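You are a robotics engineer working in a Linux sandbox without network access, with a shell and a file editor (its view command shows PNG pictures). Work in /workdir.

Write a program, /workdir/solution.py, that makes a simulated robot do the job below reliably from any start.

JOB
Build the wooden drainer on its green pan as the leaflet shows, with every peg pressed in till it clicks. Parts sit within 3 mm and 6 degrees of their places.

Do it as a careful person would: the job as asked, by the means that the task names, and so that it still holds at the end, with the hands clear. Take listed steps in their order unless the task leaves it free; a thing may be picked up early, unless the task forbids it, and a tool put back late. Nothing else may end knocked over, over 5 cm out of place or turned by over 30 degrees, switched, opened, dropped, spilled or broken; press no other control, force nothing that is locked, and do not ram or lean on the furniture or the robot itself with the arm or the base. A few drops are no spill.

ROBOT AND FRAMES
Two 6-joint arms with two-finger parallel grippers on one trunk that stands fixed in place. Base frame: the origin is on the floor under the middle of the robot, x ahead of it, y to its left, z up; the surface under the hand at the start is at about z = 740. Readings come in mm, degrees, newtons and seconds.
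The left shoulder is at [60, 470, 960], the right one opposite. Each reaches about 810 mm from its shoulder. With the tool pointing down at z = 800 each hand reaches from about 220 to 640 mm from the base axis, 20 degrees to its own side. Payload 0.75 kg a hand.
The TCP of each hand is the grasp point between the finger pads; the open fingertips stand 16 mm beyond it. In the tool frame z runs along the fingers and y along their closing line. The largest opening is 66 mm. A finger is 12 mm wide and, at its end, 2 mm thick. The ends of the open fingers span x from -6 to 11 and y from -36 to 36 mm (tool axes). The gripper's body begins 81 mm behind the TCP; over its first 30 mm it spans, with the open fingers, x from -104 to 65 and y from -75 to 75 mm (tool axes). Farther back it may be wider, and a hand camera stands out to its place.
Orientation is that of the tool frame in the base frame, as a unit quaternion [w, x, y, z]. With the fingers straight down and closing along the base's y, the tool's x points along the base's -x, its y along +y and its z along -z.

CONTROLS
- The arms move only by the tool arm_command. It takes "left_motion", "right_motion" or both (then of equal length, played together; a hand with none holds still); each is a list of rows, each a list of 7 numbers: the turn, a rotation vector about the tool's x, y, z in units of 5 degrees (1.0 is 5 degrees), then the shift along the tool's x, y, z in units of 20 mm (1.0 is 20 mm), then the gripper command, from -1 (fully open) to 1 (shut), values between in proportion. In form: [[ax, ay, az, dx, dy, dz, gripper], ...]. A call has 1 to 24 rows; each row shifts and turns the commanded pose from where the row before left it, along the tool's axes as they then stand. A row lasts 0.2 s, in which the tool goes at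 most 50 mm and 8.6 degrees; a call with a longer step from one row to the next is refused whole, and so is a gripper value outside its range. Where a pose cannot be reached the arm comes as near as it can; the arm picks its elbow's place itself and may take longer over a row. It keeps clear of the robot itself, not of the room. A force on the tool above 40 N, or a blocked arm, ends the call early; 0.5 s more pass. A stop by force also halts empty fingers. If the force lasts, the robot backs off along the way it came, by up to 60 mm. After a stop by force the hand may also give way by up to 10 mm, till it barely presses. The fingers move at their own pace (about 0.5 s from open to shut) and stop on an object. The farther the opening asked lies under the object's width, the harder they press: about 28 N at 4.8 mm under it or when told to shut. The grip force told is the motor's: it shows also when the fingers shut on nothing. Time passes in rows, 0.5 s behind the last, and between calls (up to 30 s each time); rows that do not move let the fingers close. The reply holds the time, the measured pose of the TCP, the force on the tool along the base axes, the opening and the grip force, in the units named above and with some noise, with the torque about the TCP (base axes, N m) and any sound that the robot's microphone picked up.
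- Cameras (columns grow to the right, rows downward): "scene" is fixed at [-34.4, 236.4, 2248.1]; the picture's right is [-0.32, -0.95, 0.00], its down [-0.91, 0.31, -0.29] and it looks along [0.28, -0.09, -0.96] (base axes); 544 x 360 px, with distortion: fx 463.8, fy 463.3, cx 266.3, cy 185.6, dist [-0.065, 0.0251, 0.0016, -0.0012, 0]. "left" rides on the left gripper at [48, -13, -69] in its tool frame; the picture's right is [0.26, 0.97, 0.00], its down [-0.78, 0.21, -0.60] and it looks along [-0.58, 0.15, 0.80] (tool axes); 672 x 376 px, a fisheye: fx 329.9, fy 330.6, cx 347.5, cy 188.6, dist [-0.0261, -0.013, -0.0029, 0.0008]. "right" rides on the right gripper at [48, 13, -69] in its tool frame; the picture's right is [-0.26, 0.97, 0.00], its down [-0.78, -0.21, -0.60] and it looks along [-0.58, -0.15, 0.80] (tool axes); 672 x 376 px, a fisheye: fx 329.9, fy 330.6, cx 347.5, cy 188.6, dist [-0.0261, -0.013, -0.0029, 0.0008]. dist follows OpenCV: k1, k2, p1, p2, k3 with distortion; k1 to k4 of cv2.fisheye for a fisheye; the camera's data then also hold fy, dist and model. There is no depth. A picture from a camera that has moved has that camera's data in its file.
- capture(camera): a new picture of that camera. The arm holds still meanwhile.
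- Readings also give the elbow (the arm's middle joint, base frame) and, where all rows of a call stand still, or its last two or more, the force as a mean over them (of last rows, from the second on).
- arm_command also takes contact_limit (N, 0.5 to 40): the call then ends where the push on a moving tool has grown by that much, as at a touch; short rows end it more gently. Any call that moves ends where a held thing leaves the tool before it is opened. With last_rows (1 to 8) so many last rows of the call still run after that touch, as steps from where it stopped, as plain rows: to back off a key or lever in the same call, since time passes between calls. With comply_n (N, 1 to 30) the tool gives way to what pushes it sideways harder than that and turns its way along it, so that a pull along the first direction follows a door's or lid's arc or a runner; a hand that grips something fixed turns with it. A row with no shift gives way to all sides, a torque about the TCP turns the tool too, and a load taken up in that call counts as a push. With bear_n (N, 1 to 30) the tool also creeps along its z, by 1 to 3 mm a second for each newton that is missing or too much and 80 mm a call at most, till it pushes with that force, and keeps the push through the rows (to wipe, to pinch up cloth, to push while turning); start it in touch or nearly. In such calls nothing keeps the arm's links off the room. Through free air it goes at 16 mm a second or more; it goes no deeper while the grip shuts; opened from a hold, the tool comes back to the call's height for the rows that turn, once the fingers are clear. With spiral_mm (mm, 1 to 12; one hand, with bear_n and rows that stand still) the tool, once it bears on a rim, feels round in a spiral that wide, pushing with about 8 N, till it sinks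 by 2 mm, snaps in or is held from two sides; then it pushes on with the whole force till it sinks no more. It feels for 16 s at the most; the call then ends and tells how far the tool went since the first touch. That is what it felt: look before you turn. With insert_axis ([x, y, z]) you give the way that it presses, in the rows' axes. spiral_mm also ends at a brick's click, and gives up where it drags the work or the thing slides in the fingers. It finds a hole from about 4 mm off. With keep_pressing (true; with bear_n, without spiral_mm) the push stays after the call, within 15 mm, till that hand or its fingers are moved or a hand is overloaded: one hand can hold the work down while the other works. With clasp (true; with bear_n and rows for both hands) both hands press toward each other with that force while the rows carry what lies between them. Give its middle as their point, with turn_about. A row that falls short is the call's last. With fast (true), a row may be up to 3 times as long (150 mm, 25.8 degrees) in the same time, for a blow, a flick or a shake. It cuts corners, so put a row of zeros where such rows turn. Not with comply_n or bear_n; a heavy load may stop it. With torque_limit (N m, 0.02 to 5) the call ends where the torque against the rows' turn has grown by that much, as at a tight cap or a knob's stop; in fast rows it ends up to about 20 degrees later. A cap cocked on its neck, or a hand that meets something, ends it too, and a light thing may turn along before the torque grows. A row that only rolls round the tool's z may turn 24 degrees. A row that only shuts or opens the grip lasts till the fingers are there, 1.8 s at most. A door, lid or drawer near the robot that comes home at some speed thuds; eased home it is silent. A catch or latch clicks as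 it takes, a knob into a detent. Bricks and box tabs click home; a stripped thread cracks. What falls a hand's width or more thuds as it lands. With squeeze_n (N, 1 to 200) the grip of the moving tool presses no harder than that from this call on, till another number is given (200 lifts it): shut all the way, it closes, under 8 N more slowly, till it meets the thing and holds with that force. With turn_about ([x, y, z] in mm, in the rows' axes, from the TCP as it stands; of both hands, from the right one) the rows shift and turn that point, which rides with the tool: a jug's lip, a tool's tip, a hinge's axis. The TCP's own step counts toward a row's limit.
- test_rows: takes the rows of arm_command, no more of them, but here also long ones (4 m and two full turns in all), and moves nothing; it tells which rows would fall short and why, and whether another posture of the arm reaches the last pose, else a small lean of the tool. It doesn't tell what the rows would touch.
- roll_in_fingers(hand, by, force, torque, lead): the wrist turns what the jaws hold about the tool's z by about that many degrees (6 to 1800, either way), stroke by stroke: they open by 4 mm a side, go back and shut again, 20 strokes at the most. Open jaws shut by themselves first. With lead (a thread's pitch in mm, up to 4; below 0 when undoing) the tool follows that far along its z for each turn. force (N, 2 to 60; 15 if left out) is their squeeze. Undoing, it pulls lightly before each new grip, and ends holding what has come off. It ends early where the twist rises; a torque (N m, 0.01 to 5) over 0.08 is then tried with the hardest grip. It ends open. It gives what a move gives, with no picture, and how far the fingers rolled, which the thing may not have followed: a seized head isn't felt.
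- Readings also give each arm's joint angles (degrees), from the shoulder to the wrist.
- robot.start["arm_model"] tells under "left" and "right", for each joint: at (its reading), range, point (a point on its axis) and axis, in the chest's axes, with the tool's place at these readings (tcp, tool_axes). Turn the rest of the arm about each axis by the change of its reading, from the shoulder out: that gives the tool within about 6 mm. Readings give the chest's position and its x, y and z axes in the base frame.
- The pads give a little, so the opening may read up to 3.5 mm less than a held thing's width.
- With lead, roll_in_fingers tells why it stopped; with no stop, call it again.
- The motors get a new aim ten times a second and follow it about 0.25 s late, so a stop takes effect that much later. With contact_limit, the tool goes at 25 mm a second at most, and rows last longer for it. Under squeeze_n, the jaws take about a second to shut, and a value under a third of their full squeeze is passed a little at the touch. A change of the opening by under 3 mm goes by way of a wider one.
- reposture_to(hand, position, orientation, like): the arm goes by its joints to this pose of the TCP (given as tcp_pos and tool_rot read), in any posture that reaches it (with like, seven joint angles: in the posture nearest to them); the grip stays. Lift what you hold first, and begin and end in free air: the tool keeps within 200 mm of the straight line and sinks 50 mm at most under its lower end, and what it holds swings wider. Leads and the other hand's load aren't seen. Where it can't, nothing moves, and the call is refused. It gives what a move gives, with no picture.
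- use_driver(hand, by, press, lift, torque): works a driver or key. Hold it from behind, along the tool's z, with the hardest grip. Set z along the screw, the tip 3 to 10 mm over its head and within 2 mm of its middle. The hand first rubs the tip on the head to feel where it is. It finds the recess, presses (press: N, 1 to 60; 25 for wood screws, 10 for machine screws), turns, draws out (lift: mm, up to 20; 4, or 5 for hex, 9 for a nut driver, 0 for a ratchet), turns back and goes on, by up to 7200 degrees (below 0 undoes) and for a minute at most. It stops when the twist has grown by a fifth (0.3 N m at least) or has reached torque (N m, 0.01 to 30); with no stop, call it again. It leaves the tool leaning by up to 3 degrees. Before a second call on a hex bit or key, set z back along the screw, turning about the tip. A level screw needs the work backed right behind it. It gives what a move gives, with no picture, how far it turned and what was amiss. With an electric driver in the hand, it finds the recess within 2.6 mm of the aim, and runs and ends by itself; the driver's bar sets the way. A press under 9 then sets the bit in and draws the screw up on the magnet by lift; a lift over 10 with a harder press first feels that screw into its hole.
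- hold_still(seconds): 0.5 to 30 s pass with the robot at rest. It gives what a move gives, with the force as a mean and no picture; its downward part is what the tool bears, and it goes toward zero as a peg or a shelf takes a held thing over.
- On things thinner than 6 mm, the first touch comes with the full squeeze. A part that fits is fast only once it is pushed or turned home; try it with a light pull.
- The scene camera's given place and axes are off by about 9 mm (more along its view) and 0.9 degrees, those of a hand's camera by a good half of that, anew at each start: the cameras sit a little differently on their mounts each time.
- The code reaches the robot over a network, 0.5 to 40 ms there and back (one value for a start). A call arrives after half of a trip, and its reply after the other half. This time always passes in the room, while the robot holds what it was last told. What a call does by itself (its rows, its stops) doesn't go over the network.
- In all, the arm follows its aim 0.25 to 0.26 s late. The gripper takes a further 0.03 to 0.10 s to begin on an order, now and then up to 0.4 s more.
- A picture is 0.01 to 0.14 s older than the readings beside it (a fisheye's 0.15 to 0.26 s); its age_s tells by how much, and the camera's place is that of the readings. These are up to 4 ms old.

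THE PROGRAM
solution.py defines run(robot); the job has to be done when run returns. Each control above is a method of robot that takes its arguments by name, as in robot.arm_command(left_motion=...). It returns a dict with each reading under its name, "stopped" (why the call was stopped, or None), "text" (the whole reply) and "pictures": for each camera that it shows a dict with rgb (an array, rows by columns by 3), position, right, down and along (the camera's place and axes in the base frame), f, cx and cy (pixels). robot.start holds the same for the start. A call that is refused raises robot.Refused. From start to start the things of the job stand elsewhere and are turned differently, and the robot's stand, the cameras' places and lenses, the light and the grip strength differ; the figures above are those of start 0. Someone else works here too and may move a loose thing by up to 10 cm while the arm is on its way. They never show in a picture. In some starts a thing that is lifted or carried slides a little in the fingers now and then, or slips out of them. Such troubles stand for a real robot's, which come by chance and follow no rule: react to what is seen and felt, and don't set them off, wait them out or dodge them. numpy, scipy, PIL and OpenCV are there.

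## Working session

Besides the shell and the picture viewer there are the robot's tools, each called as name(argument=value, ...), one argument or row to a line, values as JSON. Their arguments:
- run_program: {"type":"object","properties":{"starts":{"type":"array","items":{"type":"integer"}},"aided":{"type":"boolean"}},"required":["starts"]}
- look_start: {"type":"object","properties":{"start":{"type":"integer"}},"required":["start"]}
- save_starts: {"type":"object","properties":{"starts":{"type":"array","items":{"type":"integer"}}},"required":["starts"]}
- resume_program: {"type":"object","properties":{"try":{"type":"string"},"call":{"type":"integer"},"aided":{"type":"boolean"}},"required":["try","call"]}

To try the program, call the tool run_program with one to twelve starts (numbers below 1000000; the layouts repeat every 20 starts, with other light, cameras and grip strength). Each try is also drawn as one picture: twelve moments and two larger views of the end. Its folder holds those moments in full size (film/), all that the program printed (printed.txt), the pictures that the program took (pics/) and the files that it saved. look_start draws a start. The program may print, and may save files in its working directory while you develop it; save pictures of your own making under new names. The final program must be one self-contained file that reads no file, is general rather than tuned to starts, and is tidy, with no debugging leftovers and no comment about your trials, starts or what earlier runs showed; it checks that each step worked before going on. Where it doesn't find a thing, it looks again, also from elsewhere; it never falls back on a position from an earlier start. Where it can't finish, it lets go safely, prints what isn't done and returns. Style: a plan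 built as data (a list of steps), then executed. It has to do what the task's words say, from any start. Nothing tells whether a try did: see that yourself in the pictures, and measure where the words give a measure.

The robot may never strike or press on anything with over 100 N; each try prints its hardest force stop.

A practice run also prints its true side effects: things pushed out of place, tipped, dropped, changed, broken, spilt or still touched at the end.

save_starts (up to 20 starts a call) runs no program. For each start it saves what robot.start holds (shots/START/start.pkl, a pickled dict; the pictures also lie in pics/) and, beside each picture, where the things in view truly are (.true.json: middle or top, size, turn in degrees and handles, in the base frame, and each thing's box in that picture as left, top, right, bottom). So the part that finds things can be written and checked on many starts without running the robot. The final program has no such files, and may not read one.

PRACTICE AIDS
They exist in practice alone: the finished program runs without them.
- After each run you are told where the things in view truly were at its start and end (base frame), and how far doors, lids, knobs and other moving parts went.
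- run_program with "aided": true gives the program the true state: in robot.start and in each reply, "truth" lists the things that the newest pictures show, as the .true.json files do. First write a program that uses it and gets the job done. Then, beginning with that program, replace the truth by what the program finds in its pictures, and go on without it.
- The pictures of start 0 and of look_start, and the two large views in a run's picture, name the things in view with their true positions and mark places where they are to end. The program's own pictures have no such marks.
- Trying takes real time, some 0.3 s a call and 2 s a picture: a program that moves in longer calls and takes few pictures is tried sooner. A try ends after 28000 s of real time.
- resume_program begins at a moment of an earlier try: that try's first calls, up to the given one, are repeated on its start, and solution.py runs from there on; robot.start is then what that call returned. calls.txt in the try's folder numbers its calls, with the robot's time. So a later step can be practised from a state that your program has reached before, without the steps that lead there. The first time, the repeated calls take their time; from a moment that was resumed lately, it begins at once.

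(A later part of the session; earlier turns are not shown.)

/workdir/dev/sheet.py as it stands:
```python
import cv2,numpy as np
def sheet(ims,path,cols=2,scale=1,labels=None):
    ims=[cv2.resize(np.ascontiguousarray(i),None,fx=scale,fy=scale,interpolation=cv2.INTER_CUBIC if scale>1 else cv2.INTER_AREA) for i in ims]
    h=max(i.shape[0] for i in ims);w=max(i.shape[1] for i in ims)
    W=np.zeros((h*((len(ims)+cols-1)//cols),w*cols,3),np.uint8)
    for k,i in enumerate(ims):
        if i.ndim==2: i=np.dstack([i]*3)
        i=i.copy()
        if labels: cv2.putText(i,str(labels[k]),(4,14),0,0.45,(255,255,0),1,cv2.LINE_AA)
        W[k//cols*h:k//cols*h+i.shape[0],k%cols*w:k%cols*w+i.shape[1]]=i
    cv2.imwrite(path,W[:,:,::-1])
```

View /workdir/view/a.png

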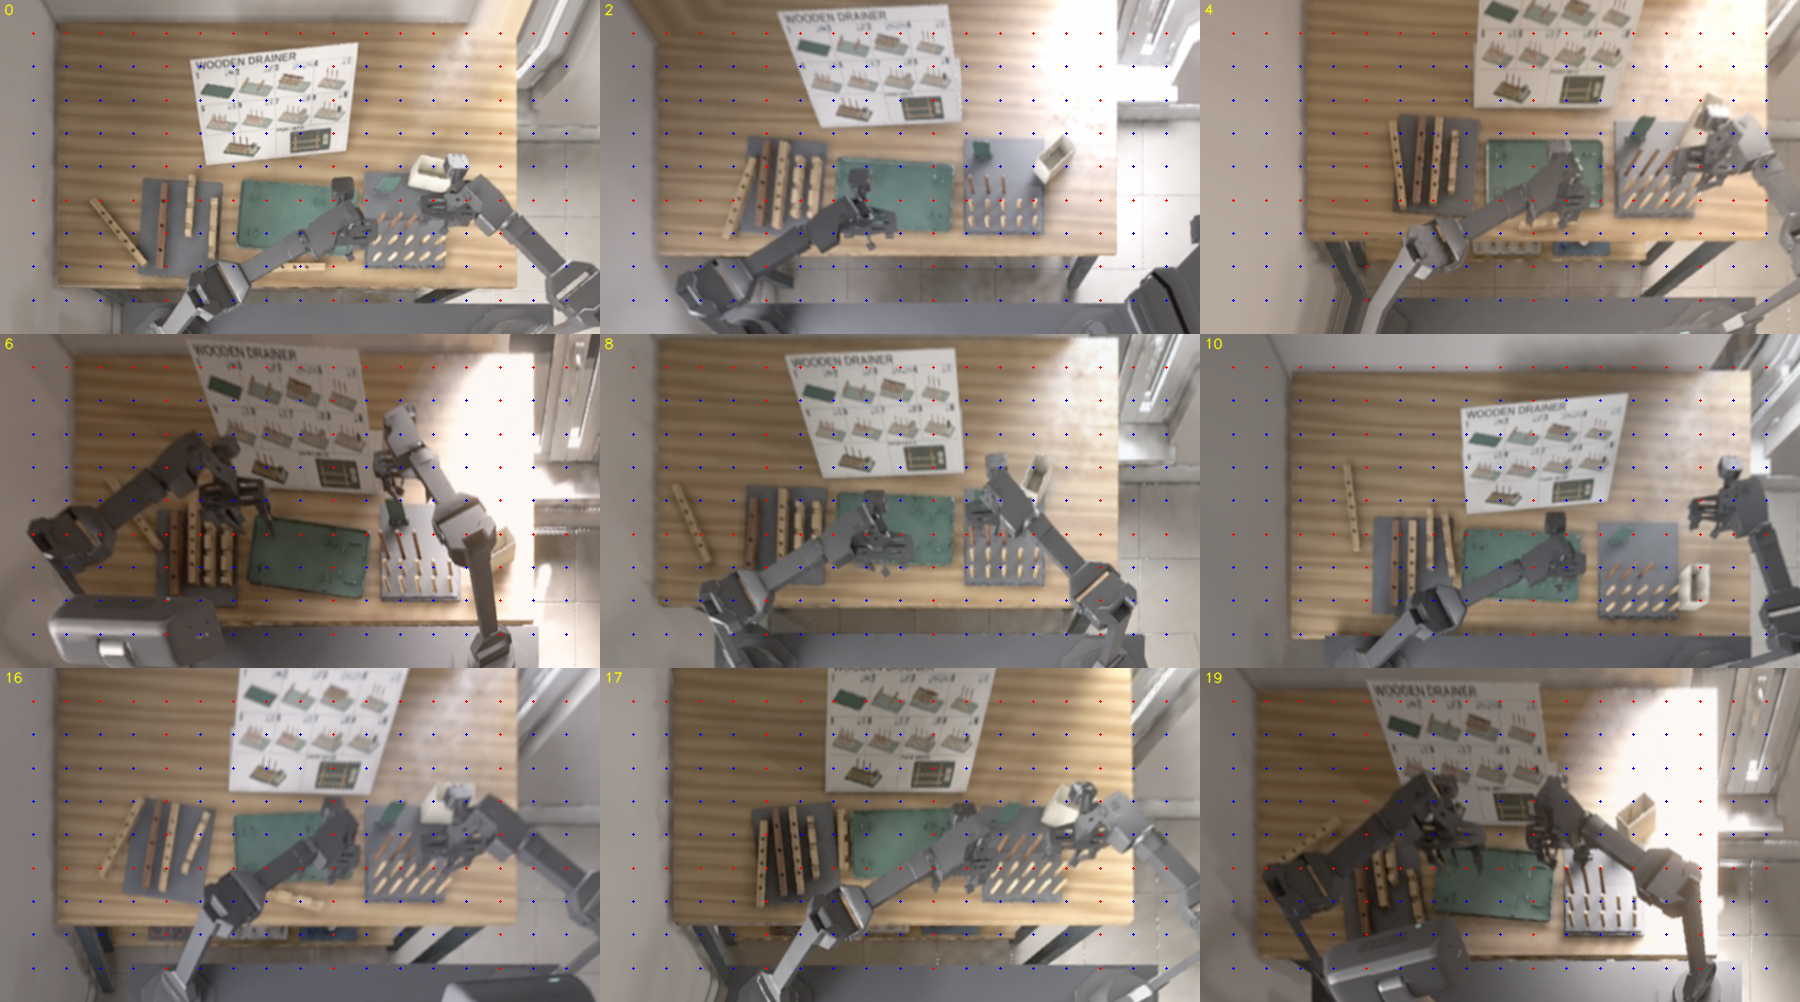

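```bash
cd /workdir; ls -la . src dev data runs shots | head -120
```

```text
.:
total 48
drwxr-xr-x 10 agent agent 4096 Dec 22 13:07 .
drwxr-xr-x 22 root  root  4096 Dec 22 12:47 ..
drwxr-xr-x  2 agent agent 4096 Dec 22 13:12 data
drwxr-xr-x  2 agent agent 4096 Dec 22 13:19 dev
drwxr-xr-x  2 agent agent 4096 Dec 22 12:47 pics
drwxr-xr-x 10 agent agent 4096 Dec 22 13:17 runs
drwxr-xr-x 22 agent agent 4096 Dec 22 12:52 shots
-rw-r--r--  1 agent agent 3727 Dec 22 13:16 solution.py
drwxr-xr-x  2 agent agent 4096 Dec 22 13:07 src
drwxr-xr-x  3 agent agent 4096 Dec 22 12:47 start0
drwxr-xr-x  2 agent agent 4096 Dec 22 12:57 view

data:
total 169716
drwxr-xr-x  2 agent agent     4096 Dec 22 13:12 .
drwxr-xr-x 10 agent agent     4096 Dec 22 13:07 ..
-rw-r--r--  1 agent agent     1638 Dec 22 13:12 D.pkl
-rw-r--r--  1 agent agent     2101 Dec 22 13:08 eyes.pkl
-rw-r--r--  1 agent agent 18954751 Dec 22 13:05 parts10.pkl
-rw-r--r--  1 agent agent   795668 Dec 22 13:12 poses.pkl
-rw-r--r--  1 agent agent 25667106 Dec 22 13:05 tour10_left.pkl
-rw-r--r--  1 agent agent 25667314 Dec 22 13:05 tour10_right.pkl
-rw-r--r--  1 agent agent 25667009 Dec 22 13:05 tour13_left.pkl
-rw-r--r--  1 agent agent 25667155 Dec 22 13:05 tour13_right.pkl
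-rw-r--r--  1 agent agent 25667097 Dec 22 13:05 tour14_left.pkl
-rw-r--r--  1 agent agent 25667275 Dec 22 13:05 tour14_right.pkl

dev:
total 76
drwxr-xr-x  2 agent agent 4096 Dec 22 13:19 .
drwxr-xr-x 10 agent agent 4096 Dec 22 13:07 ..
-rw-r--r--  1 agent agent 6818 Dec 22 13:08 cal.py
-rw-r--r--  1 agent agent 1759 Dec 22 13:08 cal1.py
-rw-r--r--  1 agent agent 1071 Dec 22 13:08 cal2.py
-rw-r--r--  1 agent agent  499 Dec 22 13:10 cal3.py
-rw-r--r--  1 agent agent  503 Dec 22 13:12 cal4.py
-rw-r--r--  1 agent agent 1282 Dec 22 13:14 cal5.py
-rw-r--r--  1 agent agent  616 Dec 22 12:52 cam.py
-rw-r--r--  1 agent agent 3229 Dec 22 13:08 dims.py
-rw-r--r--  1 agent agent 2970 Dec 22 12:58 ex_base.py
-rw-r--r--  1 agent agent 2681 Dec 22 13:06 fing0.py
-rw-r--r--  1 agent agent 1063 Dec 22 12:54 kin0.py
-rw-r--r--  1 agent agent 2850 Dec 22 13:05 rect.py
-rw-r--r--  1 agent agent  631 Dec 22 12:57 sheet.py
-rw-r--r--  1 agent agent  595 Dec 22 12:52 summ.py
-rw-r--r--  1 agent agent  985 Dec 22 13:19 top.py
-rw-r--r--  1 agent agent 2387 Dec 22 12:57 truecam.py

runs:
total 40
drwxr-xr-x 10 agent agent 4096 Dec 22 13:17 .
drwxr-xr-x 10 agent agent 4096 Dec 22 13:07 ..
drwxr-xr-x  3 agent agent 4096 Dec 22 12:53 002_start13
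drwxr-xr-x  4 agent agent 4096 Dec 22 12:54 003_start13
drwxr-xr-x  4 agent agent 4096 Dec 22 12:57 004_start10
drwxr-xr-x  4 agent agent 4096 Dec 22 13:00 005_start10
drwxr-xr-x  4 agent agent 4096 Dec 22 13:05 006_start10
drwxr-xr-x  4 agent agent 4096 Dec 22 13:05 006_start13
drwxr-xr-x  4 agent agent 4096 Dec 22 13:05 006_start14
drwxr-xr-x  4 agent agent 4096 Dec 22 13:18 007_start10

shots:
total 88
drwxr-xr-x 22 agent agent 4096 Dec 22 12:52 .
drwxr-xr-x 10 agent agent 4096 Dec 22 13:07 ..
drwxr-xr-x  3 agent agent 4096 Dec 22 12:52 0
drwxr-xr-x  3 agent agent 4096 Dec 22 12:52 1
drwxr-xr-x  3 agent agent 4096 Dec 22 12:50 10
drwxr-xr-x  3 agent agent 4096 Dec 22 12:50 11
drwxr-xr-x  3 agent agent 4096 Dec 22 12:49 12
drwxr-xr-x  3 agent agent 4096 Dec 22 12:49 13
drwxr-xr-x  3 agent agent 4096 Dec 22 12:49 14
drwxr-xr-x  3 agent agent 4096 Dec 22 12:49 15
drwxr-xr-x  3 agent agent 4096 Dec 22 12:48 16
drwxr-xr-x  3 agent agent 4096 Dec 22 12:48 17
drwxr-xr-x  3 agent agent 4096 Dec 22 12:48 18
drwxr-xr-x  3 agent agent 4096 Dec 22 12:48 19
drwxr-xr-x  3 agent agent 4096 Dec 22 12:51 2
drwxr-xr-x  3 agent agent 4096 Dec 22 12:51 3
drwxr-xr-x  3 agent agent 4096 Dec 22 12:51 4
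drwxr-xr-x  3 agent agent 4096 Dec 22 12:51 5
drwxr-xr-x  3 agent agent 4096 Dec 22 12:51 6
drwxr-xr-x  3 agent agent 4096 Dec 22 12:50 7
drwxr-xr-x  3 agent agent 4096 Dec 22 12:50 8
drwxr-xr-x  3 agent agent 4096 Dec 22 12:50 9

src:
total 28
drwxr-xr-x  2 agent agent 4096 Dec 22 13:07 .
drwxr-xr-x 10 agent agent 4096 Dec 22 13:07 ..
-rw-r--r--  1 agent agent 2145 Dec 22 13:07 a_geometry.py
-rw-r--r--  1 agent agent 4448 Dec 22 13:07 b_shapes.py
-rw-r--r--  1 agent agent 5977 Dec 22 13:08 c_view.py
```

```bash
cd /workdir; cat src/a_geometry.py src/b_shapes.py src/c_view.py
```

```text
import itertools
from collections import namedtuple

import cv2
import numpy as np
from scipy.spatial.transform import Rotation


# ---------------------------------------------------------------- geometry
# Lengths are in mm and angles in degrees; a pose is a 4 x 4 matrix.

RAD = np.pi / 180
EX, EY, EZ = np.eye(3)
SIDES = ("left", "right")
OTHER = {"left": "right", "right": "left"}
DOWN = np.diag([-1.0, 1.0, -1.0])
TABLE = 740.0


def norm(v):
    return np.linalg.norm(v, axis=-1)


def unit(v):
    v = np.asarray(v, float)
    return v / (norm(v)[..., None] + 1e-12)


def wrap(angle, period=360.0):
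    return (angle + period / 2) % period - period / 2


def turn(vector):
    return cv2.Rodrigues(np.asarray(vector, float) * RAD)[0]


def turn_of(matrix):
    return Rotation.from_matrix(matrix[:3, :3]).as_rotvec(degrees=True)


def rx(angle):
    return turn(EX * angle)


def ry(angle):
    return turn(EY * angle)


def rz(angle):
    return turn(EZ * angle)


def pose(rotation=None, position=(0, 0, 0)):
    out = np.eye(4)
    if rotation is not None:
        out[:3, :3] = rotation
    out[:3, 3] = position
    return out


def inverse(frame):
    return pose(frame[:3, :3].T, -frame[:3, :3].T @ frame[:3, 3])


def apply(frame, points):
    return np.asarray(points, float) @ frame[:3, :3].T + frame[:3, 3]


def shifted(frame, offset):
    return pose(frame[:3, :3], frame[:3, 3] + offset)


def nudged(frame, step):
    """The pose turned about its origin by step[:3] and shifted by step[3:]."""
    return pose(turn(step[:3]) @ frame[:3, :3], frame[:3, 3] + step[3:])


def gap(source, target):
    """The step that nudges source onto target."""
    return np.r_[turn_of(target[:3, :3] @ source[:3, :3].T), target[:3, 3] - source[:3, 3]]


def skew(v):
    return np.cross(np.eye(3), np.asarray(v)[..., None, :])


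def heading(v):
    return np.degrees(np.arctan2(v[1], v[0]))


def angle_between(a, b):
    return np.degrees(np.arccos(np.clip(unit(a) @ unit(b), -1, 1)))


def swing(a, b):
    """The shortest rotation that takes direction a to direction b."""
    return turn(unit(np.cross(a, b)) * angle_between(a, b))
# ---------------------------------------------------------------- shapes

class Shape:
    """A body as sampled edges, to match with pictures, and as solids, to hide things."""

    def __init__(self):
        self.boxes, self.rods = [], []
        self.samples = np.zeros((0, 8))

    def path(self, corners, weight=1.0, dark=0.0, spacing=2.0):
        """Adds edges; with dark, their left side (seen from outside) is the darker one."""
        corners = np.asarray(corners, float)
        for a, b in zip(corners, corners[1:]):
            n = int(norm(b - a) / spacing + 0.77) or 1
            rows = np.zeros((n, 8))
            rows[:, :3] = a + np.outer((np.arange(n) + 0.5) / n, b - a)
            rows[:, 3:] = *(b - a) / n, weight, dark
            self.samples = np.vstack([self.samples, rows])

    def ring(self, x, y, z, radius, weight=1.0, dark=0.0):
        a = np.linspace(0, 2 * np.pi, 25)
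        self.path(np.c_[x + radius * np.cos(a), y + radius * np.sin(a), z + 0 * a], weight, dark)

    def outline(self, half_x, half_y, z, radius, weight=1.0):
        corners = []
        for k, (sx, sy) in enumerate([(1, 1), (-1, 1), (-1, -1), (1, -1)]):
            for a in np.linspace(k, k + 1, 4) * np.pi / 2:
                corners.append((sx * (half_x - radius) + radius * np.cos(a),
                                sy * (half_y - radius) + radius * np.sin(a), z))
        self.path(corners + corners[:1], weight)

    def prism(self, profile, y0, y1, weight=1.0):
        for y in (y0, y1):
            self.path([(x, y, z) for x, z in profile + profile[:1]], weight)
        for x, z in profile:
            self.path([(x, y0, z), (x, y1, z)], weight)

    def solid(self, low, high):
        self.boxes.append((np.minimum(low, high), np.maximum(low, high)))

    def rib(self, x, y, half_x, half_y, z0, z1, weight):
        self.solid((x - half_x, y - half_y, z0), (x + half_x, y + half_y, z1))
        profile = [(x - half_x, z0), (x + half_x, z0), (x + half_x, z1), (x - half_x, z1)]
        self.prism(profile, y - half_y, y + half_y, weight)

    def edges(self, eye):
        """Rows of point, tangent, weight and dark side, for a viewer at eye."""
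        return np.vstack([self.samples] + [rod_outline(*rod, eye) for rod in self.rods])

    def hides(self, eye, points, slack=0.25):
        ray = points - eye
        hidden = np.zeros(len(points), bool)
        per_mm = 1 / np.where(abs(ray) < 1e-9, 1e-9, ray)
        for low, high in self.boxes:
            a, b = (low + slack - eye) * per_mm, (high - slack - eye) * per_mm
            enter, leave = np.minimum(a, b).max(1), np.maximum(a, b).min(1)
            hidden |= (enter < leave) & (enter < 1) & (leave > 0)
        for x, y, z0, z1 in self.rods:
            aside = np.array([x, y]) - eye[:2]
            square = (ray[:, :2] ** 2).sum(1) + 1e-9
            middle = ray[:, :2] @ aside / square
            spread = middle ** 2 - (aside @ aside - (PEG_RADIUS - slack) ** 2) / square
            half = np.sqrt(np.maximum(spread, 0))
            a, b = (z0 + PEG_ROUND - eye[2]) * per_mm[:, 2], (z1 - PEG_ROUND - eye[2]) * per_mm[:, 2]
            enter = np.maximum(middle - half, np.minimum(a, b))
            leave = np.minimum(middle + half, np.maximum(a, b))
            hidden |= (enter < leave) & (enter < 1) & (leave > 0)
        return hidden


def rod_outline(x, y, z0, z1, eye):
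    """The outline of an upright peg with rounded ends."""
    aside = eye - (x, y, eye[2])
    facing = np.arctan2(aside[1], aside[0])
    graze = np.arccos(min(1.0, PEG_RADIUS / (norm(aside) + 1e-9)))
    heights = np.linspace(z0 + PEG_ROUND + 1, z1 - PEG_ROUND - 1, int((z1 - z0) / 2.1))
    parts = []
    for a in (facing - graze, facing + graze):
        rows = np.tile([x + PEG_RADIUS * np.cos(a), y + PEG_RADIUS * np.sin(a), 0, 0, 0, 2, 1, 0], (len(heights), 1))
        rows[:, 2] = heights
        parts.append(rows)
    a = np.arange(24) * np.pi / 12
    outward, along = np.c_[np.cos(a), np.sin(a), 0 * a], np.c_[-np.sin(a), np.cos(a), 0 * a]
    for z, sign in ((z0 + PEG_ROUND, -1), (z1 - PEG_ROUND, 1)):
        centres = outward * (PEG_RADIUS - PEG_ROUND) + (x, y, z)
        normals = unit(np.cross(along, centres - eye))
        normals *= np.sign((normals * outward).sum(1))[:, None]
        rows = np.c_[centres + PEG_ROUND * normals, 1.4 * along, 2 + 0 * a, 0 * a]
        parts.append(rows[normals[:, 2] * sign > 0])
    return np.vstack(parts)
# ---------------------------------------------------------------- pictures

FINGER_HULLS = [
    [(9, 0, 16), (-1, 0, 15), (19, 5, -37), (18.5, 24.5, -35), (-19, 5, -34), (-19, 24, -34)],
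    [(x, y, z) for x, z in ((17, -33), (21, -37), (26, -43), (27, -51), (22, -58), (4, -62)) for y in (6, 33)],
    [(x, y, z) for x, z in ((4, -34), (-19, -34), (-30, -66), (20, -66)) for y in (5, 40)],
]
BINS = 8


class View:
    """One picture with its lens."""

    def __init__(self, camera, data):
        self.camera, self.data = camera, data
        u, _, v = np.linalg.svd(np.array([data["right"], data["down"], data["along"]], float).T)
        self.told = pose(u @ v, data["position"])
        self.rgb = cv2.GaussianBlur(np.asarray(data["rgb"], np.float32), (0, 0), 0.7)
        self.height, self.width = self.rgb.shape[:2]
        self.clear = np.zeros((self.height, self.width), np.uint8)
        self.clear[3:-3, 3:-3] = 1
        self.fisheye = data.get("model") == "fisheye"
        if self.fisheye:
            v, u = np.mgrid[:self.height, :self.width]
            self.clear[np.hypot(u - data["cx"], v - data["cy"]) > data["f"]] = 0
        self.maps = {}

    def project(self, points):
        """Pixels of points given in the camera's frame."""
        x, y, z = points[..., 0], points[..., 1], points[..., 2]
        k = self.data["dist"]
        if self.fisheye:
            r = np.hypot(x, y) + 1e-9
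            t = np.minimum(np.arctan2(r, z), 1.5)
            s = t * t
            scale = t * (1 + s * (k[0] + s * (k[1] + s * (k[2] + s * k[3])))) / r
            x, y = x * scale, y * scale
        else:
            x, y = x / z, y / z
            s = x * x + y * y
            scale = 1 + s * (k[0] + s * (k[1] + s * k[4]))
            x, y = (x * scale + 2 * k[2] * x * y + k[3] * (s + 2 * x * x),
                    y * scale + 2 * k[3] * x * y + k[2] * (s + 2 * y * y))
        return np.stack([self.data["cx"] + self.data["f"] * x, self.data["cy"] + self.data["fy"] * y], -1)

    def pixels(self, uv):
        return (np.clip(uv[..., 1] + 0.5, 0, self.height - 1).astype(int),
                np.clip(uv[..., 0] + 0.5, 0, self.width - 1).astype(int))

    def shows(self, uv):
        return self.clear[self.pixels(uv)] > 0

    def colours(self, uv):
        uv = np.asarray(uv, np.float32)
        return cv2.remap(self.rgb, uv[..., 0], uv[..., 1], cv2.INTER_CUBIC, borderMode=cv2.BORDER_REPLICATE)

    def cover(self, corners, margin=4):
        """Marks the convex body with these corners (camera frame) as hiding what lies behind it."""
        share = np.linspace(0, 1, 5)[:, None, None, None]
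        points = (corners[:, None] * share + corners[None] * (1 - share)).reshape(-1, 3)
        points = points[points[:, 2] > 0.15 * norm(points)]
        if len(points) > 2:
            hull = cv2.convexHull(np.round(self.project(points)).astype(np.int32))
            cv2.fillConvexPoly(self.clear, hull, 0)
            cv2.polylines(self.clear, [hull], True, 0, 2 * margin)

    def edge_map(self, reach):
        """For each edge direction, how clear an edge lies within about reach pixels."""
        if 0 not in self.maps:
            gx, gy = (cv2.Scharr(self.rgb, -1, *d) / 32 for d in ((1, 0), (0, 1)))
            level = cv2.GaussianBlur(self.rgb.mean(2), (0, 0), 2)
            layers = []
            for a in np.arange(BINS) * np.pi / BINS:
                c, s = float(np.cos(a)), float(np.sin(a))
                along = np.zeros((7, 7), np.float32)
                for t in np.linspace(-2.5, 2.5, 11):
                    along[round(3 + t * c), round(3 - t * s)] += 1 / 11
                across = norm(cv2.filter2D(gx * c + gy * s, -1, along))
                layers.append(clarity(across - 0.7 * cv2.filter2D(norm(gy * c - gx * s), -1, along), level))
            self.maps[0] = np.array(layers) * self.clear
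        if reach not in self.maps:
            disc = cv2.getStructuringElement(cv2.MORPH_ELLIPSE, (2 * reach - 1, 2 * reach - 1))
            layers = [cv2.GaussianBlur(cv2.dilate(m, disc), (0, 0), 0.6 * reach) for m in self.maps[0]]
            size = (8 * reach + 9,) * 2
            self.maps[reach] = np.array([m - 0.7 * cv2.blur(m, size) for m in layers]) * self.clear
        return self.maps[reach]

    def edges_near(self, uv, normals, dark, reach, most=4):
        """Offsets along the normals of the clearest edges, and how clear they are."""
        steps = np.arange(-2 * reach - 2, 2 * reach + 3) / 2
        line = uv[:, None] + steps[None, :, None] * normals[:, None]
        aside = 1.5 * normals[:, None, ::-1] * (1, -1)
        one, middle, two = (self.colours(line + k * aside) for k in (-1, 0, 1))
        profile = (one + middle + two) / 3
        slope = profile[:, 2:] - profile[:, :-2]
        size = norm(slope)
        a, b, c = size[:, :-2], size[:, 1:-1], size[:, 2:]
        clear = clarity(b - 0.7 * norm(one - two)[:, 2:-2] / 3, profile[:, 2:-2].mean(2))
        clear *= (b > a) & (b >= c) & self.shows(line[:, 2:-2])
        clear *= slope[:, 1:-1].sum(2) * dark[:, None] <= 0
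        clear *= np.minimum(1, 2 * b / (cv2.dilate(b, np.ones((1, 13), np.uint8)) + 1e-6)) ** 2
        offsets = steps[2:-2] + 0.25 * (a - c) / np.minimum(a - 2 * b + c, -1e-6)
        best = np.argsort(-clear, axis=1)[:, :most]
        clear = np.take_along_axis(clear, best, 1)
        return np.where(clear > 0, np.take_along_axis(offsets, best, 1), 0), clear


def clarity(slope, level):
    ratio = np.maximum(slope, 0) / (2.0 + 0.035 * level)
    return ratio ** 2 / (1 + ratio ** 2)


def direction_bins(normals):
    return np.round(np.arctan2(normals[..., 1], normals[..., 0]) * BINS / np.pi).astype(int) % BINS


def match(offsets, clear, blur):
    """Weighs the candidate edges by their nearness: the mean offset and the trust in it."""
    odds = clear * np.exp(-0.5 * (offsets / blur) ** 2)
    total = odds.sum(1)
    return (odds * offsets).sum(1) / (total + 1e-9), total / (total + 0.15)
```

```bash
cd /workdir; cat dev/cal.py; cat dev/dims.py; cat dev/ex_base.py
```

```text
import sys,pickle,json,time; sys.path.insert(0,'/workdir/dev')
for f in('a_geometry','b_shapes','c_view'): exec(open(f'/workdir/src/{f}.py').read())
from sheet import sheet
from dims import D,shapes
import ex_base as xb
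np.set_printoptions(suppress=True,precision=2,linewidth=200)
S=shapes(D,globals())
def things_of(truth):
    T=[];peg=False
    for t in truth:
        n=t['name'];c=np.array(t['centre'])
        if t['tilt']: continue
        if 'pan' in n: T.append(['pan',pose(rz(t['yaw']),c-[0,0,7])])
        elif 'bearer' in n: T.append(['bearer',pose(rz(t['yaw']+90),c)])
        elif 'rail' in n: T.append([n.split()[0],pose(rz(t['yaw']),c)])
        elif 'cutlery' in n: T.append(['pot',pose(rz(t['yaw']+90),c+[0,0,.5])])
        elif 'divider' in n: T.append(['divider',pose(rz(t['yaw']),c)]);T.append(['stand',pose(None,[c[0]-205,c[1]+30,740])])
    return T
def mask(v,eye,w):
    for k in(-1,1):
        for h in FINGER_HULLS: v.cover(apply(inverse(eye),(np.array(h)+[0,w/2,0])*[1,k,1]))
def samples(v,cam,things,S,occ=True):
    out=[];ci=inverse(cam)
    for i,(n,T,*_) in enumerate(things):
        e=S[n].edges(apply(inverse(T),cam[:3,3]));X=apply(T,e[:,:3]);uv=v.project(apply(ci,X))
        ok=v.shows(uv)
        if n=='stand': ok&=e[:,2]>30
        idx=np.nonzero(ok)[0]
        if occ:
            for m,U,*_ in things:
                if len(idx): Ui=inverse(U);idx=idx[~S[m].hides(apply(Ui,cam[:3,3]),apply(Ui,X[idx]))]
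        t=v.project(apply(ci@T,e[idx,:3]+e[idx,3:6]*.1))-uv[idx];L=norm(t)*10
        out.append(np.c_[X[idx],uv[idx],unit(t[:,::-1]*(1,-1)),e[idx,6]*np.minimum(L/4,1),e[idx,7],idx*0+i,idx])
    return np.vstack(out)
def dpix(v,cam,X):
    ci=inverse(cam);u=v.project(apply(ci,X))
    return np.stack([(v.project(apply(ci,X+.01*e))-u)/.01 for e in np.eye(3)],-1)
def jac(G,X,o): return np.concatenate([-G@skew(X-o)*RAD,G],-1)
def icp(v,cam,things,S,cam0,sig,sched=((8,4),(5,2),(3,1),(2,.7)),occ=True):
    for reach,blur in sched:
        s=samples(v,cam,things,S,occ)
        if len(s)<10: return cam,0,0
        J=-np.einsum('ni,nij->nj',s[:,5:7],jac(dpix(v,cam,s[:,:3]),s[:,:3],cam[:3,3]))
        off,cl=v.edges_near(s[:,3:5],s[:,5:7],s[:,8],reach);x=np.zeros(6);x0=gap(cam0,cam)
        for it in range(6):
            r,t=match(off-(J@x)[:,None],cl,blur);w=t*s[:,7]/blur**2/4
            x=x+np.linalg.solve((J.T*w)@J+np.diag(1/sig**2),J.T@(w*r)-(x0+x)/sig**2)
        cam=nudged(cam,x)
    return cam,(t*s[:,7]).sum()/s[:,7].sum(),s[:,7].sum()
def search(v,cam,things,S,sig,occ=True,n=6000,top=4):
    rng=np.random.default_rng(0)
    c=v.clear;v.clear=np.ones_like(c);v.clear[[0,-1]]=0;v.clear[:,[0,-1]]=0;s=samples(v,cam,things,S,occ);v.clear=c
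    s=s[rng.choice(len(s),300,p=s[:,7]/s[:,7].sum())]
    J=-jac(dpix(v,cam,s[:,:3]),s[:,:3],cam[:3,3]);b=direction_bins(s[:,5:7])
    H=rng.normal(size=(n,6))*sig
    for reach,k in((8,.25),(4,.1),(2,.05),(2,0)):
        sc=v.edge_map(reach)[(b,)+v.pixels(s[:,3:5]+np.einsum('nij,hj->hni',J,H,optimize=True))].mean(1)
        H=H[np.argsort(-sc)[:40]]
        if k: H=np.repeat(H,60,0);H=H+rng.normal(size=H.shape)*sig*k
    return max((icp(v,nudged(cam,h),things,S,cam,sig,occ=occ) for h in H[:top*10:10]),key=lambda r:r[1])
def draw(v,cam,things,S,sc=2,occ=True):
    im=(255*(v.data['rgb']/255.)**.7).astype(np.uint8);im[v.clear==0,2]=150
    im=cv2.resize(im,None,fx=sc,fy=sc,interpolation=cv2.INTER_CUBIC)
    s=samples(v,cam,things,S,occ)
    if len(s):
        off,cl=v.edges_near(s[:,3:5],s[:,5:7],s[:,8],2);r,t=match(off,cl,.7)
        for u,k in zip(s[:,3:5],t): im[int((u[1]+.5)*sc),int((u[0]+.5)*sc)]=(0,255,0) if k>.4 else (255,0,0)
    return im
def fingers(w): return [[('finger',k),pose(None,[0,k*w/2,0])] for k in(-1,1)]
def toolpose(rep,side): return pose(xb.q2R(rep[side+'_tool_rot']),rep[side+'_tcp_pos'])
def bundle(groups,D,keys,sigD,sig,sched,occ=True,sigT=None):
    # groups: dict(cam,cam0,views=[(v,things)]); things with 3rd entry = id of a free pose
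    D0=dict(D);G=globals()
    free={}
    for g in groups:
        for v,th in g['views']:
            for t in th:
                if len(t)>2: free.setdefault(id(t),(len(free),t))
    nk=len(keys);nt=nk+6*len(free)
    for reach,blur in sched:
        S=shapes(D,G);N=nt+6*len(groups);A=np.zeros((N,N));b=np.zeros(N);st=[]
        Sk=[shapes(dict(D,**{k:D[k]+1e-4}),G) for k in keys];shapes(D,G)
        for gi,g in enumerate(groups):
            cam=g['cam'];sl=slice(nt+6*gi,nt+6*gi+6);g['sc']=[]
            for v,th in g['views']:
                s=samples(v,cam,th,S,occ)
                if len(s)<5: continue
                Gn=np.einsum('ni,nij->nj',s[:,5:7],dpix(v,cam,s[:,:3]))
                J=np.zeros((len(s),nt+6));J[:,nt:]=-jac(Gn[:,None],s[:,:3],cam[:3,3])[:,0]
                for i,t in enumerate(th):
                    n,T=t[:2];m=s[:,9]==i;idx=s[m,10].astype(int);eye=apply(inverse(T),cam[:3,3]);e=S[n].edges(eye)
                    if len(t)>2: o=nk+6*free[id(t)][0];J[m,o:o+6]=jac(Gn[m,None],s[m,:3],T[:3,3])[:,0]
                    for j,k in enumerate(keys):
                        if S[n].rods and k not in('pegr','pegro','tall','tx'): continue
                        G['PEG_RADIUS']=D['pegr']+1e-4*(k=='pegr');G['PEG_ROUND']=D['pegro']+1e-4*(k=='pegro')
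                        e2=Sk[j][n].edges(eye);G['PEG_RADIUS']=D['pegr'];G['PEG_ROUND']=D['pegro']
                        if len(e2)==len(e): J[m,j]=(((e2-e)[idx,:3]@T[:3,:3].T)*Gn[m]).sum(1)/1e-4
                off,cl=v.edges_near(s[:,3:5],s[:,5:7],s[:,8],reach);r,t=match(off,cl,blur);w=t*s[:,7]/min(blur,1)**2/4
                ix=np.r_[:nt,sl];A[np.ix_(ix,ix)]+=(J.T*w)@J;b[ix]+=J.T@(w*r);g['sc'].append((t*s[:,7]).sum()/s[:,7].sum());st.append(np.sqrt((w*r*r).sum()/w.sum()))
            A[sl,sl]+=np.diag(1/sig**2);b[sl]-=gap(g['cam0'],cam)/sig**2
        for j,k in enumerate(keys): A[j,j]+=1/sigD**2;b[j]-=(D[k]-D0[k])/sigD**2
        for i,t in free.values():
            sl=slice(nk+6*i,nk+6*i+6);sg=sigT(t[0]);A[sl,sl]+=np.diag(1/sg**2);b[sl]-=gap(t[2],t[1])/sg**2
        x=np.linalg.solve(A,b)
        for j,k in enumerate(keys): D[k]+=x[j]
        for i,t in free.values(): t[1]=nudged(t[1],x[nk+6*i:nk+6*i+6])
        for gi,g in enumerate(groups): g['cam']=nudged(g['cam'],x[nt+6*gi:nt+6*gi+6])
    C=np.sqrt(np.diag(np.linalg.inv(A)))
    print('rms',np.nanmean(st).round(3),'score',np.mean([np.mean(g['sc']) for g in groups]).round(3),' '.join(f'{k}={D[k]:.2f}({C[j]:.1f})' for j,k in enumerate(keys)))
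    return shapes(D,G)
def loadg(f):
    G=pickle.load(open(f,'rb'))
    for g in G:
        d,th=g['views'][0];v=View(g['n'][1],d|{'rgb':cv2.imdecode(d['rgb'],1)});mask(v,g['e'],66);g['raw']=d;g['views']=[(v,th)]
    return G
def saveg(G,f): pickle.dump([dict(g,views=[(g['raw'],g['views'][0][1])]) for g in G],open(f,'wb'))
D=dict(pa=175,pb=102,pz=13.5,pr=12,qa=175,qb=102,qz=1,floor=3,ribz=9,b0=-131,b1=62,ribx=11.5,ribt=1.5,riby=55,ribl=12,stopy=90.5,stopl=6,
 potx=135,pribx=30.5,priby=35,pribl=12,pendy=57.5,pendl=20,pribz=9,
 npitch=62,nw=10.5,nd=8,bw=9,bl=88,bh=26,rw=10,rl=125,rh=24,rnx=96.5,rnw=9.5,rnd=6,hp=36,gp=72,hr=6.4,
 ta=55,tb=28,tz=85,tr=4,tw=2.5,ua=55,ub=28,uz=0.5,gx=3.8,gt=1,gy=21,gz=83,
 dw=24.5,dt=2,dr=9,dh=100,stz=22,tall=130,pegr=6,pegro=2.5,tx=96,
 fnx=8.9,ffx=-1.1,fny=.29,ffy=-.12,fix=-19.06,fiy=4.95,fmx=-10,fmy=2.42,fox=18.28,foy=24.11,ffz=15)
def shapes(D,G):
    Shape=G['Shape'];d=type('d',(),D);import numpy as np
    G['PEG_RADIUS']=d.pegr;G['PEG_ROUND']=d.pegro
    S={}
    s=S['pan']=Shape()
    s.outline(d.pa,d.pb,d.pz,d.pr);s.outline(d.qa,d.qb,d.qz,d.pr,.5)
    s.solid((-171,-98,0),(171,98,d.floor))
    for k in(-1,1):
        s.solid((k*172,-97,0),(k*174,97,13));s.solid((-170,k*99,0),(170,k*101,13))
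        for b in(d.b0,d.b1):
            s.rib(b,k*d.stopy,d.stopl,d.ribt,d.floor,d.ribz,.5)
            for j in(-1,1): s.rib(b+j*d.ribx,k*d.riby,d.ribt,d.ribl,d.floor,d.ribz,.5)
        s.rib(d.potx,k*d.pendy,d.pendl,d.ribt,d.floor,d.pribz,.5)
        for j in(-1,1): s.rib(d.potx+j*d.pribx,k*d.priby,d.ribt,d.pribl,d.floor,d.pribz,.5)
    s=S['bearer']=Shape();h=d.bh/2
    pr=[(d.bl,h),(d.bl,-h),(-d.bl,-h),(-d.bl,h)];xs=[-d.bl]
    for c in(-d.npitch,0,d.npitch):
        pr+=[(c-d.nw,h),(c-d.nw,h-d.nd),(c+d.nw,h-d.nd),(c+d.nw,h)];xs+=[c-d.nw,c+d.nw]
    xs+=[d.bl];s.prism(pr,-d.bw,d.bw);s.solid((-d.bl,-d.bw,-h),(d.bl,d.bw,h-d.nd))
    for a,b in zip(xs[::2],xs[1::2]): s.solid((a,-d.bw,-h),(b,d.bw,h))
    for n,holes in(('plate',np.arange(-2,3)*d.hp),('glass',np.arange(-1,2)*d.gp)):
        s=S[n]=Shape();h=d.rh/2
        pr=[(d.rl,-h),(d.rl,h),(-d.rl,h),(-d.rl,-h)];xs=[-d.rl]
        for c in(-d.rnx,d.rnx):
            pr+=[(c-d.rnw,-h),(c-d.rnw,-h+d.rnd),(c+d.rnw,-h+d.rnd),(c+d.rnw,-h)];xs+=[c-d.rnw,c+d.rnw]
        xs+=[d.rl];s.prism(pr,-d.rw,d.rw);s.solid((-d.rl,-d.rw,-h+d.rnd),(d.rl,d.rw,h))
        for a,b in zip(xs[::2],xs[1::2]): s.solid((a,-d.rw,-h),(b,d.rw,h))
        for x in holes: s.ring(x,0,h,d.hr,2,1)
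    s=S['pot']=Shape()
    s.outline(d.ta,d.tb,d.tz-42.5,d.tr);s.outline(d.ta-d.tw,d.tb-d.tw,d.tz-42.5,2,.5);s.outline(d.ua,d.ub,d.uz-42.5,d.tr)
    s.solid((-53,-26,-42),(53,26,-40))
    for k in(-1,1):
        s.solid((k*52.7,-26,-42),(k*54.5,26,42));s.solid((-53,k*25.7,-42),(53,k*27.5,42))
    s=S['divider']=Shape()
    a=np.linspace(0,np.pi/2,5);arc=list(zip(d.dw-d.dr+d.dr*np.cos(a),d.dh-50-d.dr+d.dr*np.sin(a)))
    pr=[(d.dw,-38)]+arc+[(-x,z) for x,z in arc[::-1]]+[(-d.dw,-38)]
    for y in(-d.dt,d.dt): s.path([(x,y,z) for x,z in pr])
    s.solid((-d.dw,-d.dt,-50),(d.dw,d.dt,43));s.solid((-18,-d.dt,-50),(18,d.dt,d.dh-50))
    s=S['stand']=Shape()
    for i in range(5):
        for x in(0,48): s.rods.append((x,-46*i,d.stz,84))
        if i<3: s.rods.append((d.tx,-46*i,d.stz,d.tall))
    for k in(-1,1):
        s=S['finger',k]=Shape()
        pts=[(d.fix,k*d.fiy,-34),(d.fmx,k*d.fmy,-9),(d.ffx,k*d.ffy,d.ffz),(d.fnx,k*d.fny,16),(d.fox,k*d.foy,-34)]
        pts[4]=np.array(pts[3])*.15+np.array(pts[4])*.85
        s.path(pts,1,-k,spacing=1.03)
    return S
import numpy as np, cv2, pickle, time
from scipy.spatial.transform import Rotation as Rot
def q2R(q): return Rot.from_quat([q[1],q[2],q[3],q[0]]).as_matrix()
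def rz(a): return Rot.from_euler('z',a,degrees=True).as_matrix()
def ry(a): return Rot.from_euler('y',a,degrees=True).as_matrix()
def rx(a): return Rot.from_euler('x',a,degrees=True).as_matrix()
DOWN=np.diag([-1.,1,-1])
class Arm:
    def __init__(s,robot,side):
        s.r=robot; s.side=side; s.g=-1; s.take(robot.start); s.cp=s.p.copy(); s.cR=s.R.copy()
    def take(s,rep):
        s.rep=rep; s.p=np.array(rep[s.side+'_tcp_pos']); s.R=q2R(rep[s.side+'_tool_rot'])
    def rows(s,p,R,step=45,turn=8,n=None):
        rv=Rot.from_matrix(s.cR.T@R).as_rotvec(degrees=True)
        d=np.array(p,float)-s.cp
        n=n or max(1,int(np.ceil(max(np.linalg.norm(d)/step,np.linalg.norm(rv)/turn))))
        out=[];C=s.cR.copy()
        for i in range(n):
            out.append([*(rv/n/5),*(C.T@d/n/20),s.g]); C=C@Rot.from_rotvec(rv/n,degrees=True).as_matrix()
        return [[float(x) for x in r] for r in out]
    def go(s,p,R=None,step=45,turn=8,n=None,**kw):
        R=s.cR if R is None else R
        rows=s.rows(p,R,step,turn,n)
        for i in range(0,len(rows),24):
            rep=s.r.arm_command(**{s.side+'_motion':rows[i:i+24]},**kw); s.take(rep)
        s.cp=np.array(p,float); s.cR=R
        s.say('go')
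        return rep
    def say(s,t):
        rep=s.rep
        print(t,s.side,'t',rep['time_s'],'cmd',s.cp.round(1),'err',(s.p-s.cp).round(1),Rot.from_matrix(s.R@s.cR.T).as_rotvec(degrees=True).round(1),'F',rep[s.side+'_contact_force'],'w',rep[s.side+'_gripper_width'],rep['stopped'],list(rep.get('pictures',{})))
SH={'left':np.array([60,470,960.]),'right':np.array([60,-470,960.])}
L1=np.hypot(59.6,300);A1=np.degrees(np.arctan2(59.6,300));L2=300.;L3=199.8
T0=np.array([[0,0,1.],[0,1,0],[-1,0,0]])
def ik(side,p,R):
    w=np.array(p)-R[:,2]*L3-SH[side]
    t1=np.degrees(np.arctan2(w[1],w[0])); r=np.hypot(w[0],w[1]); D=np.linalg.norm(w)
    if D>L1+L2-2: return None
    el=np.degrees(np.arctan2(r,w[2]))
    a=np.degrees(np.arccos((L1**2+D*D-L2**2)/(2*L1*D))); b=np.degrees(np.arccos((L2**2+D*D-L1**2)/(2*L2*D)))
    t2=el-a-A1; t4=el+b-t2
    M=(rz(t1)@ry(t2+t4-90)).T@R@T0.T
    t5,t6,t7=Rot.from_matrix(M).as_euler('XYX',degrees=True)
    q=np.array([t1,t2,t4,t5,t6,t7])
    if t2>69 or t4>176 or t6>124 or abs(t7)>173 or abs(t5)>173: return None
    return q
CAMP={'left':np.array([48,-13,-69.]),'right':np.array([48,13,-69.])}
def viewpose(side,pt,az,el,dist,off=20):
    # camera sees pt from dist, along heading az, el degrees from straight down; pt lies off degrees from the tool axis
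    R=rz(az)@ry(-(el-off))@rz(-15 if side=='left' else 15)@DOWN
    d=rz(az)@ry(-el)@np.array([0,0,-1.])
    return np.array(pt)-d*dist-R@CAMP[side],R
def fk(side,q):
    A=rz(q[0])@ry(q[1]); B=A@ry(q[2]-90); C=B@rx(q[3])@ry(q[4])@rx(q[5])
    return SH[side]+A@[59.6,0,300]+B@[L2,0,0]+C@[L3,0,0],C@T0
```

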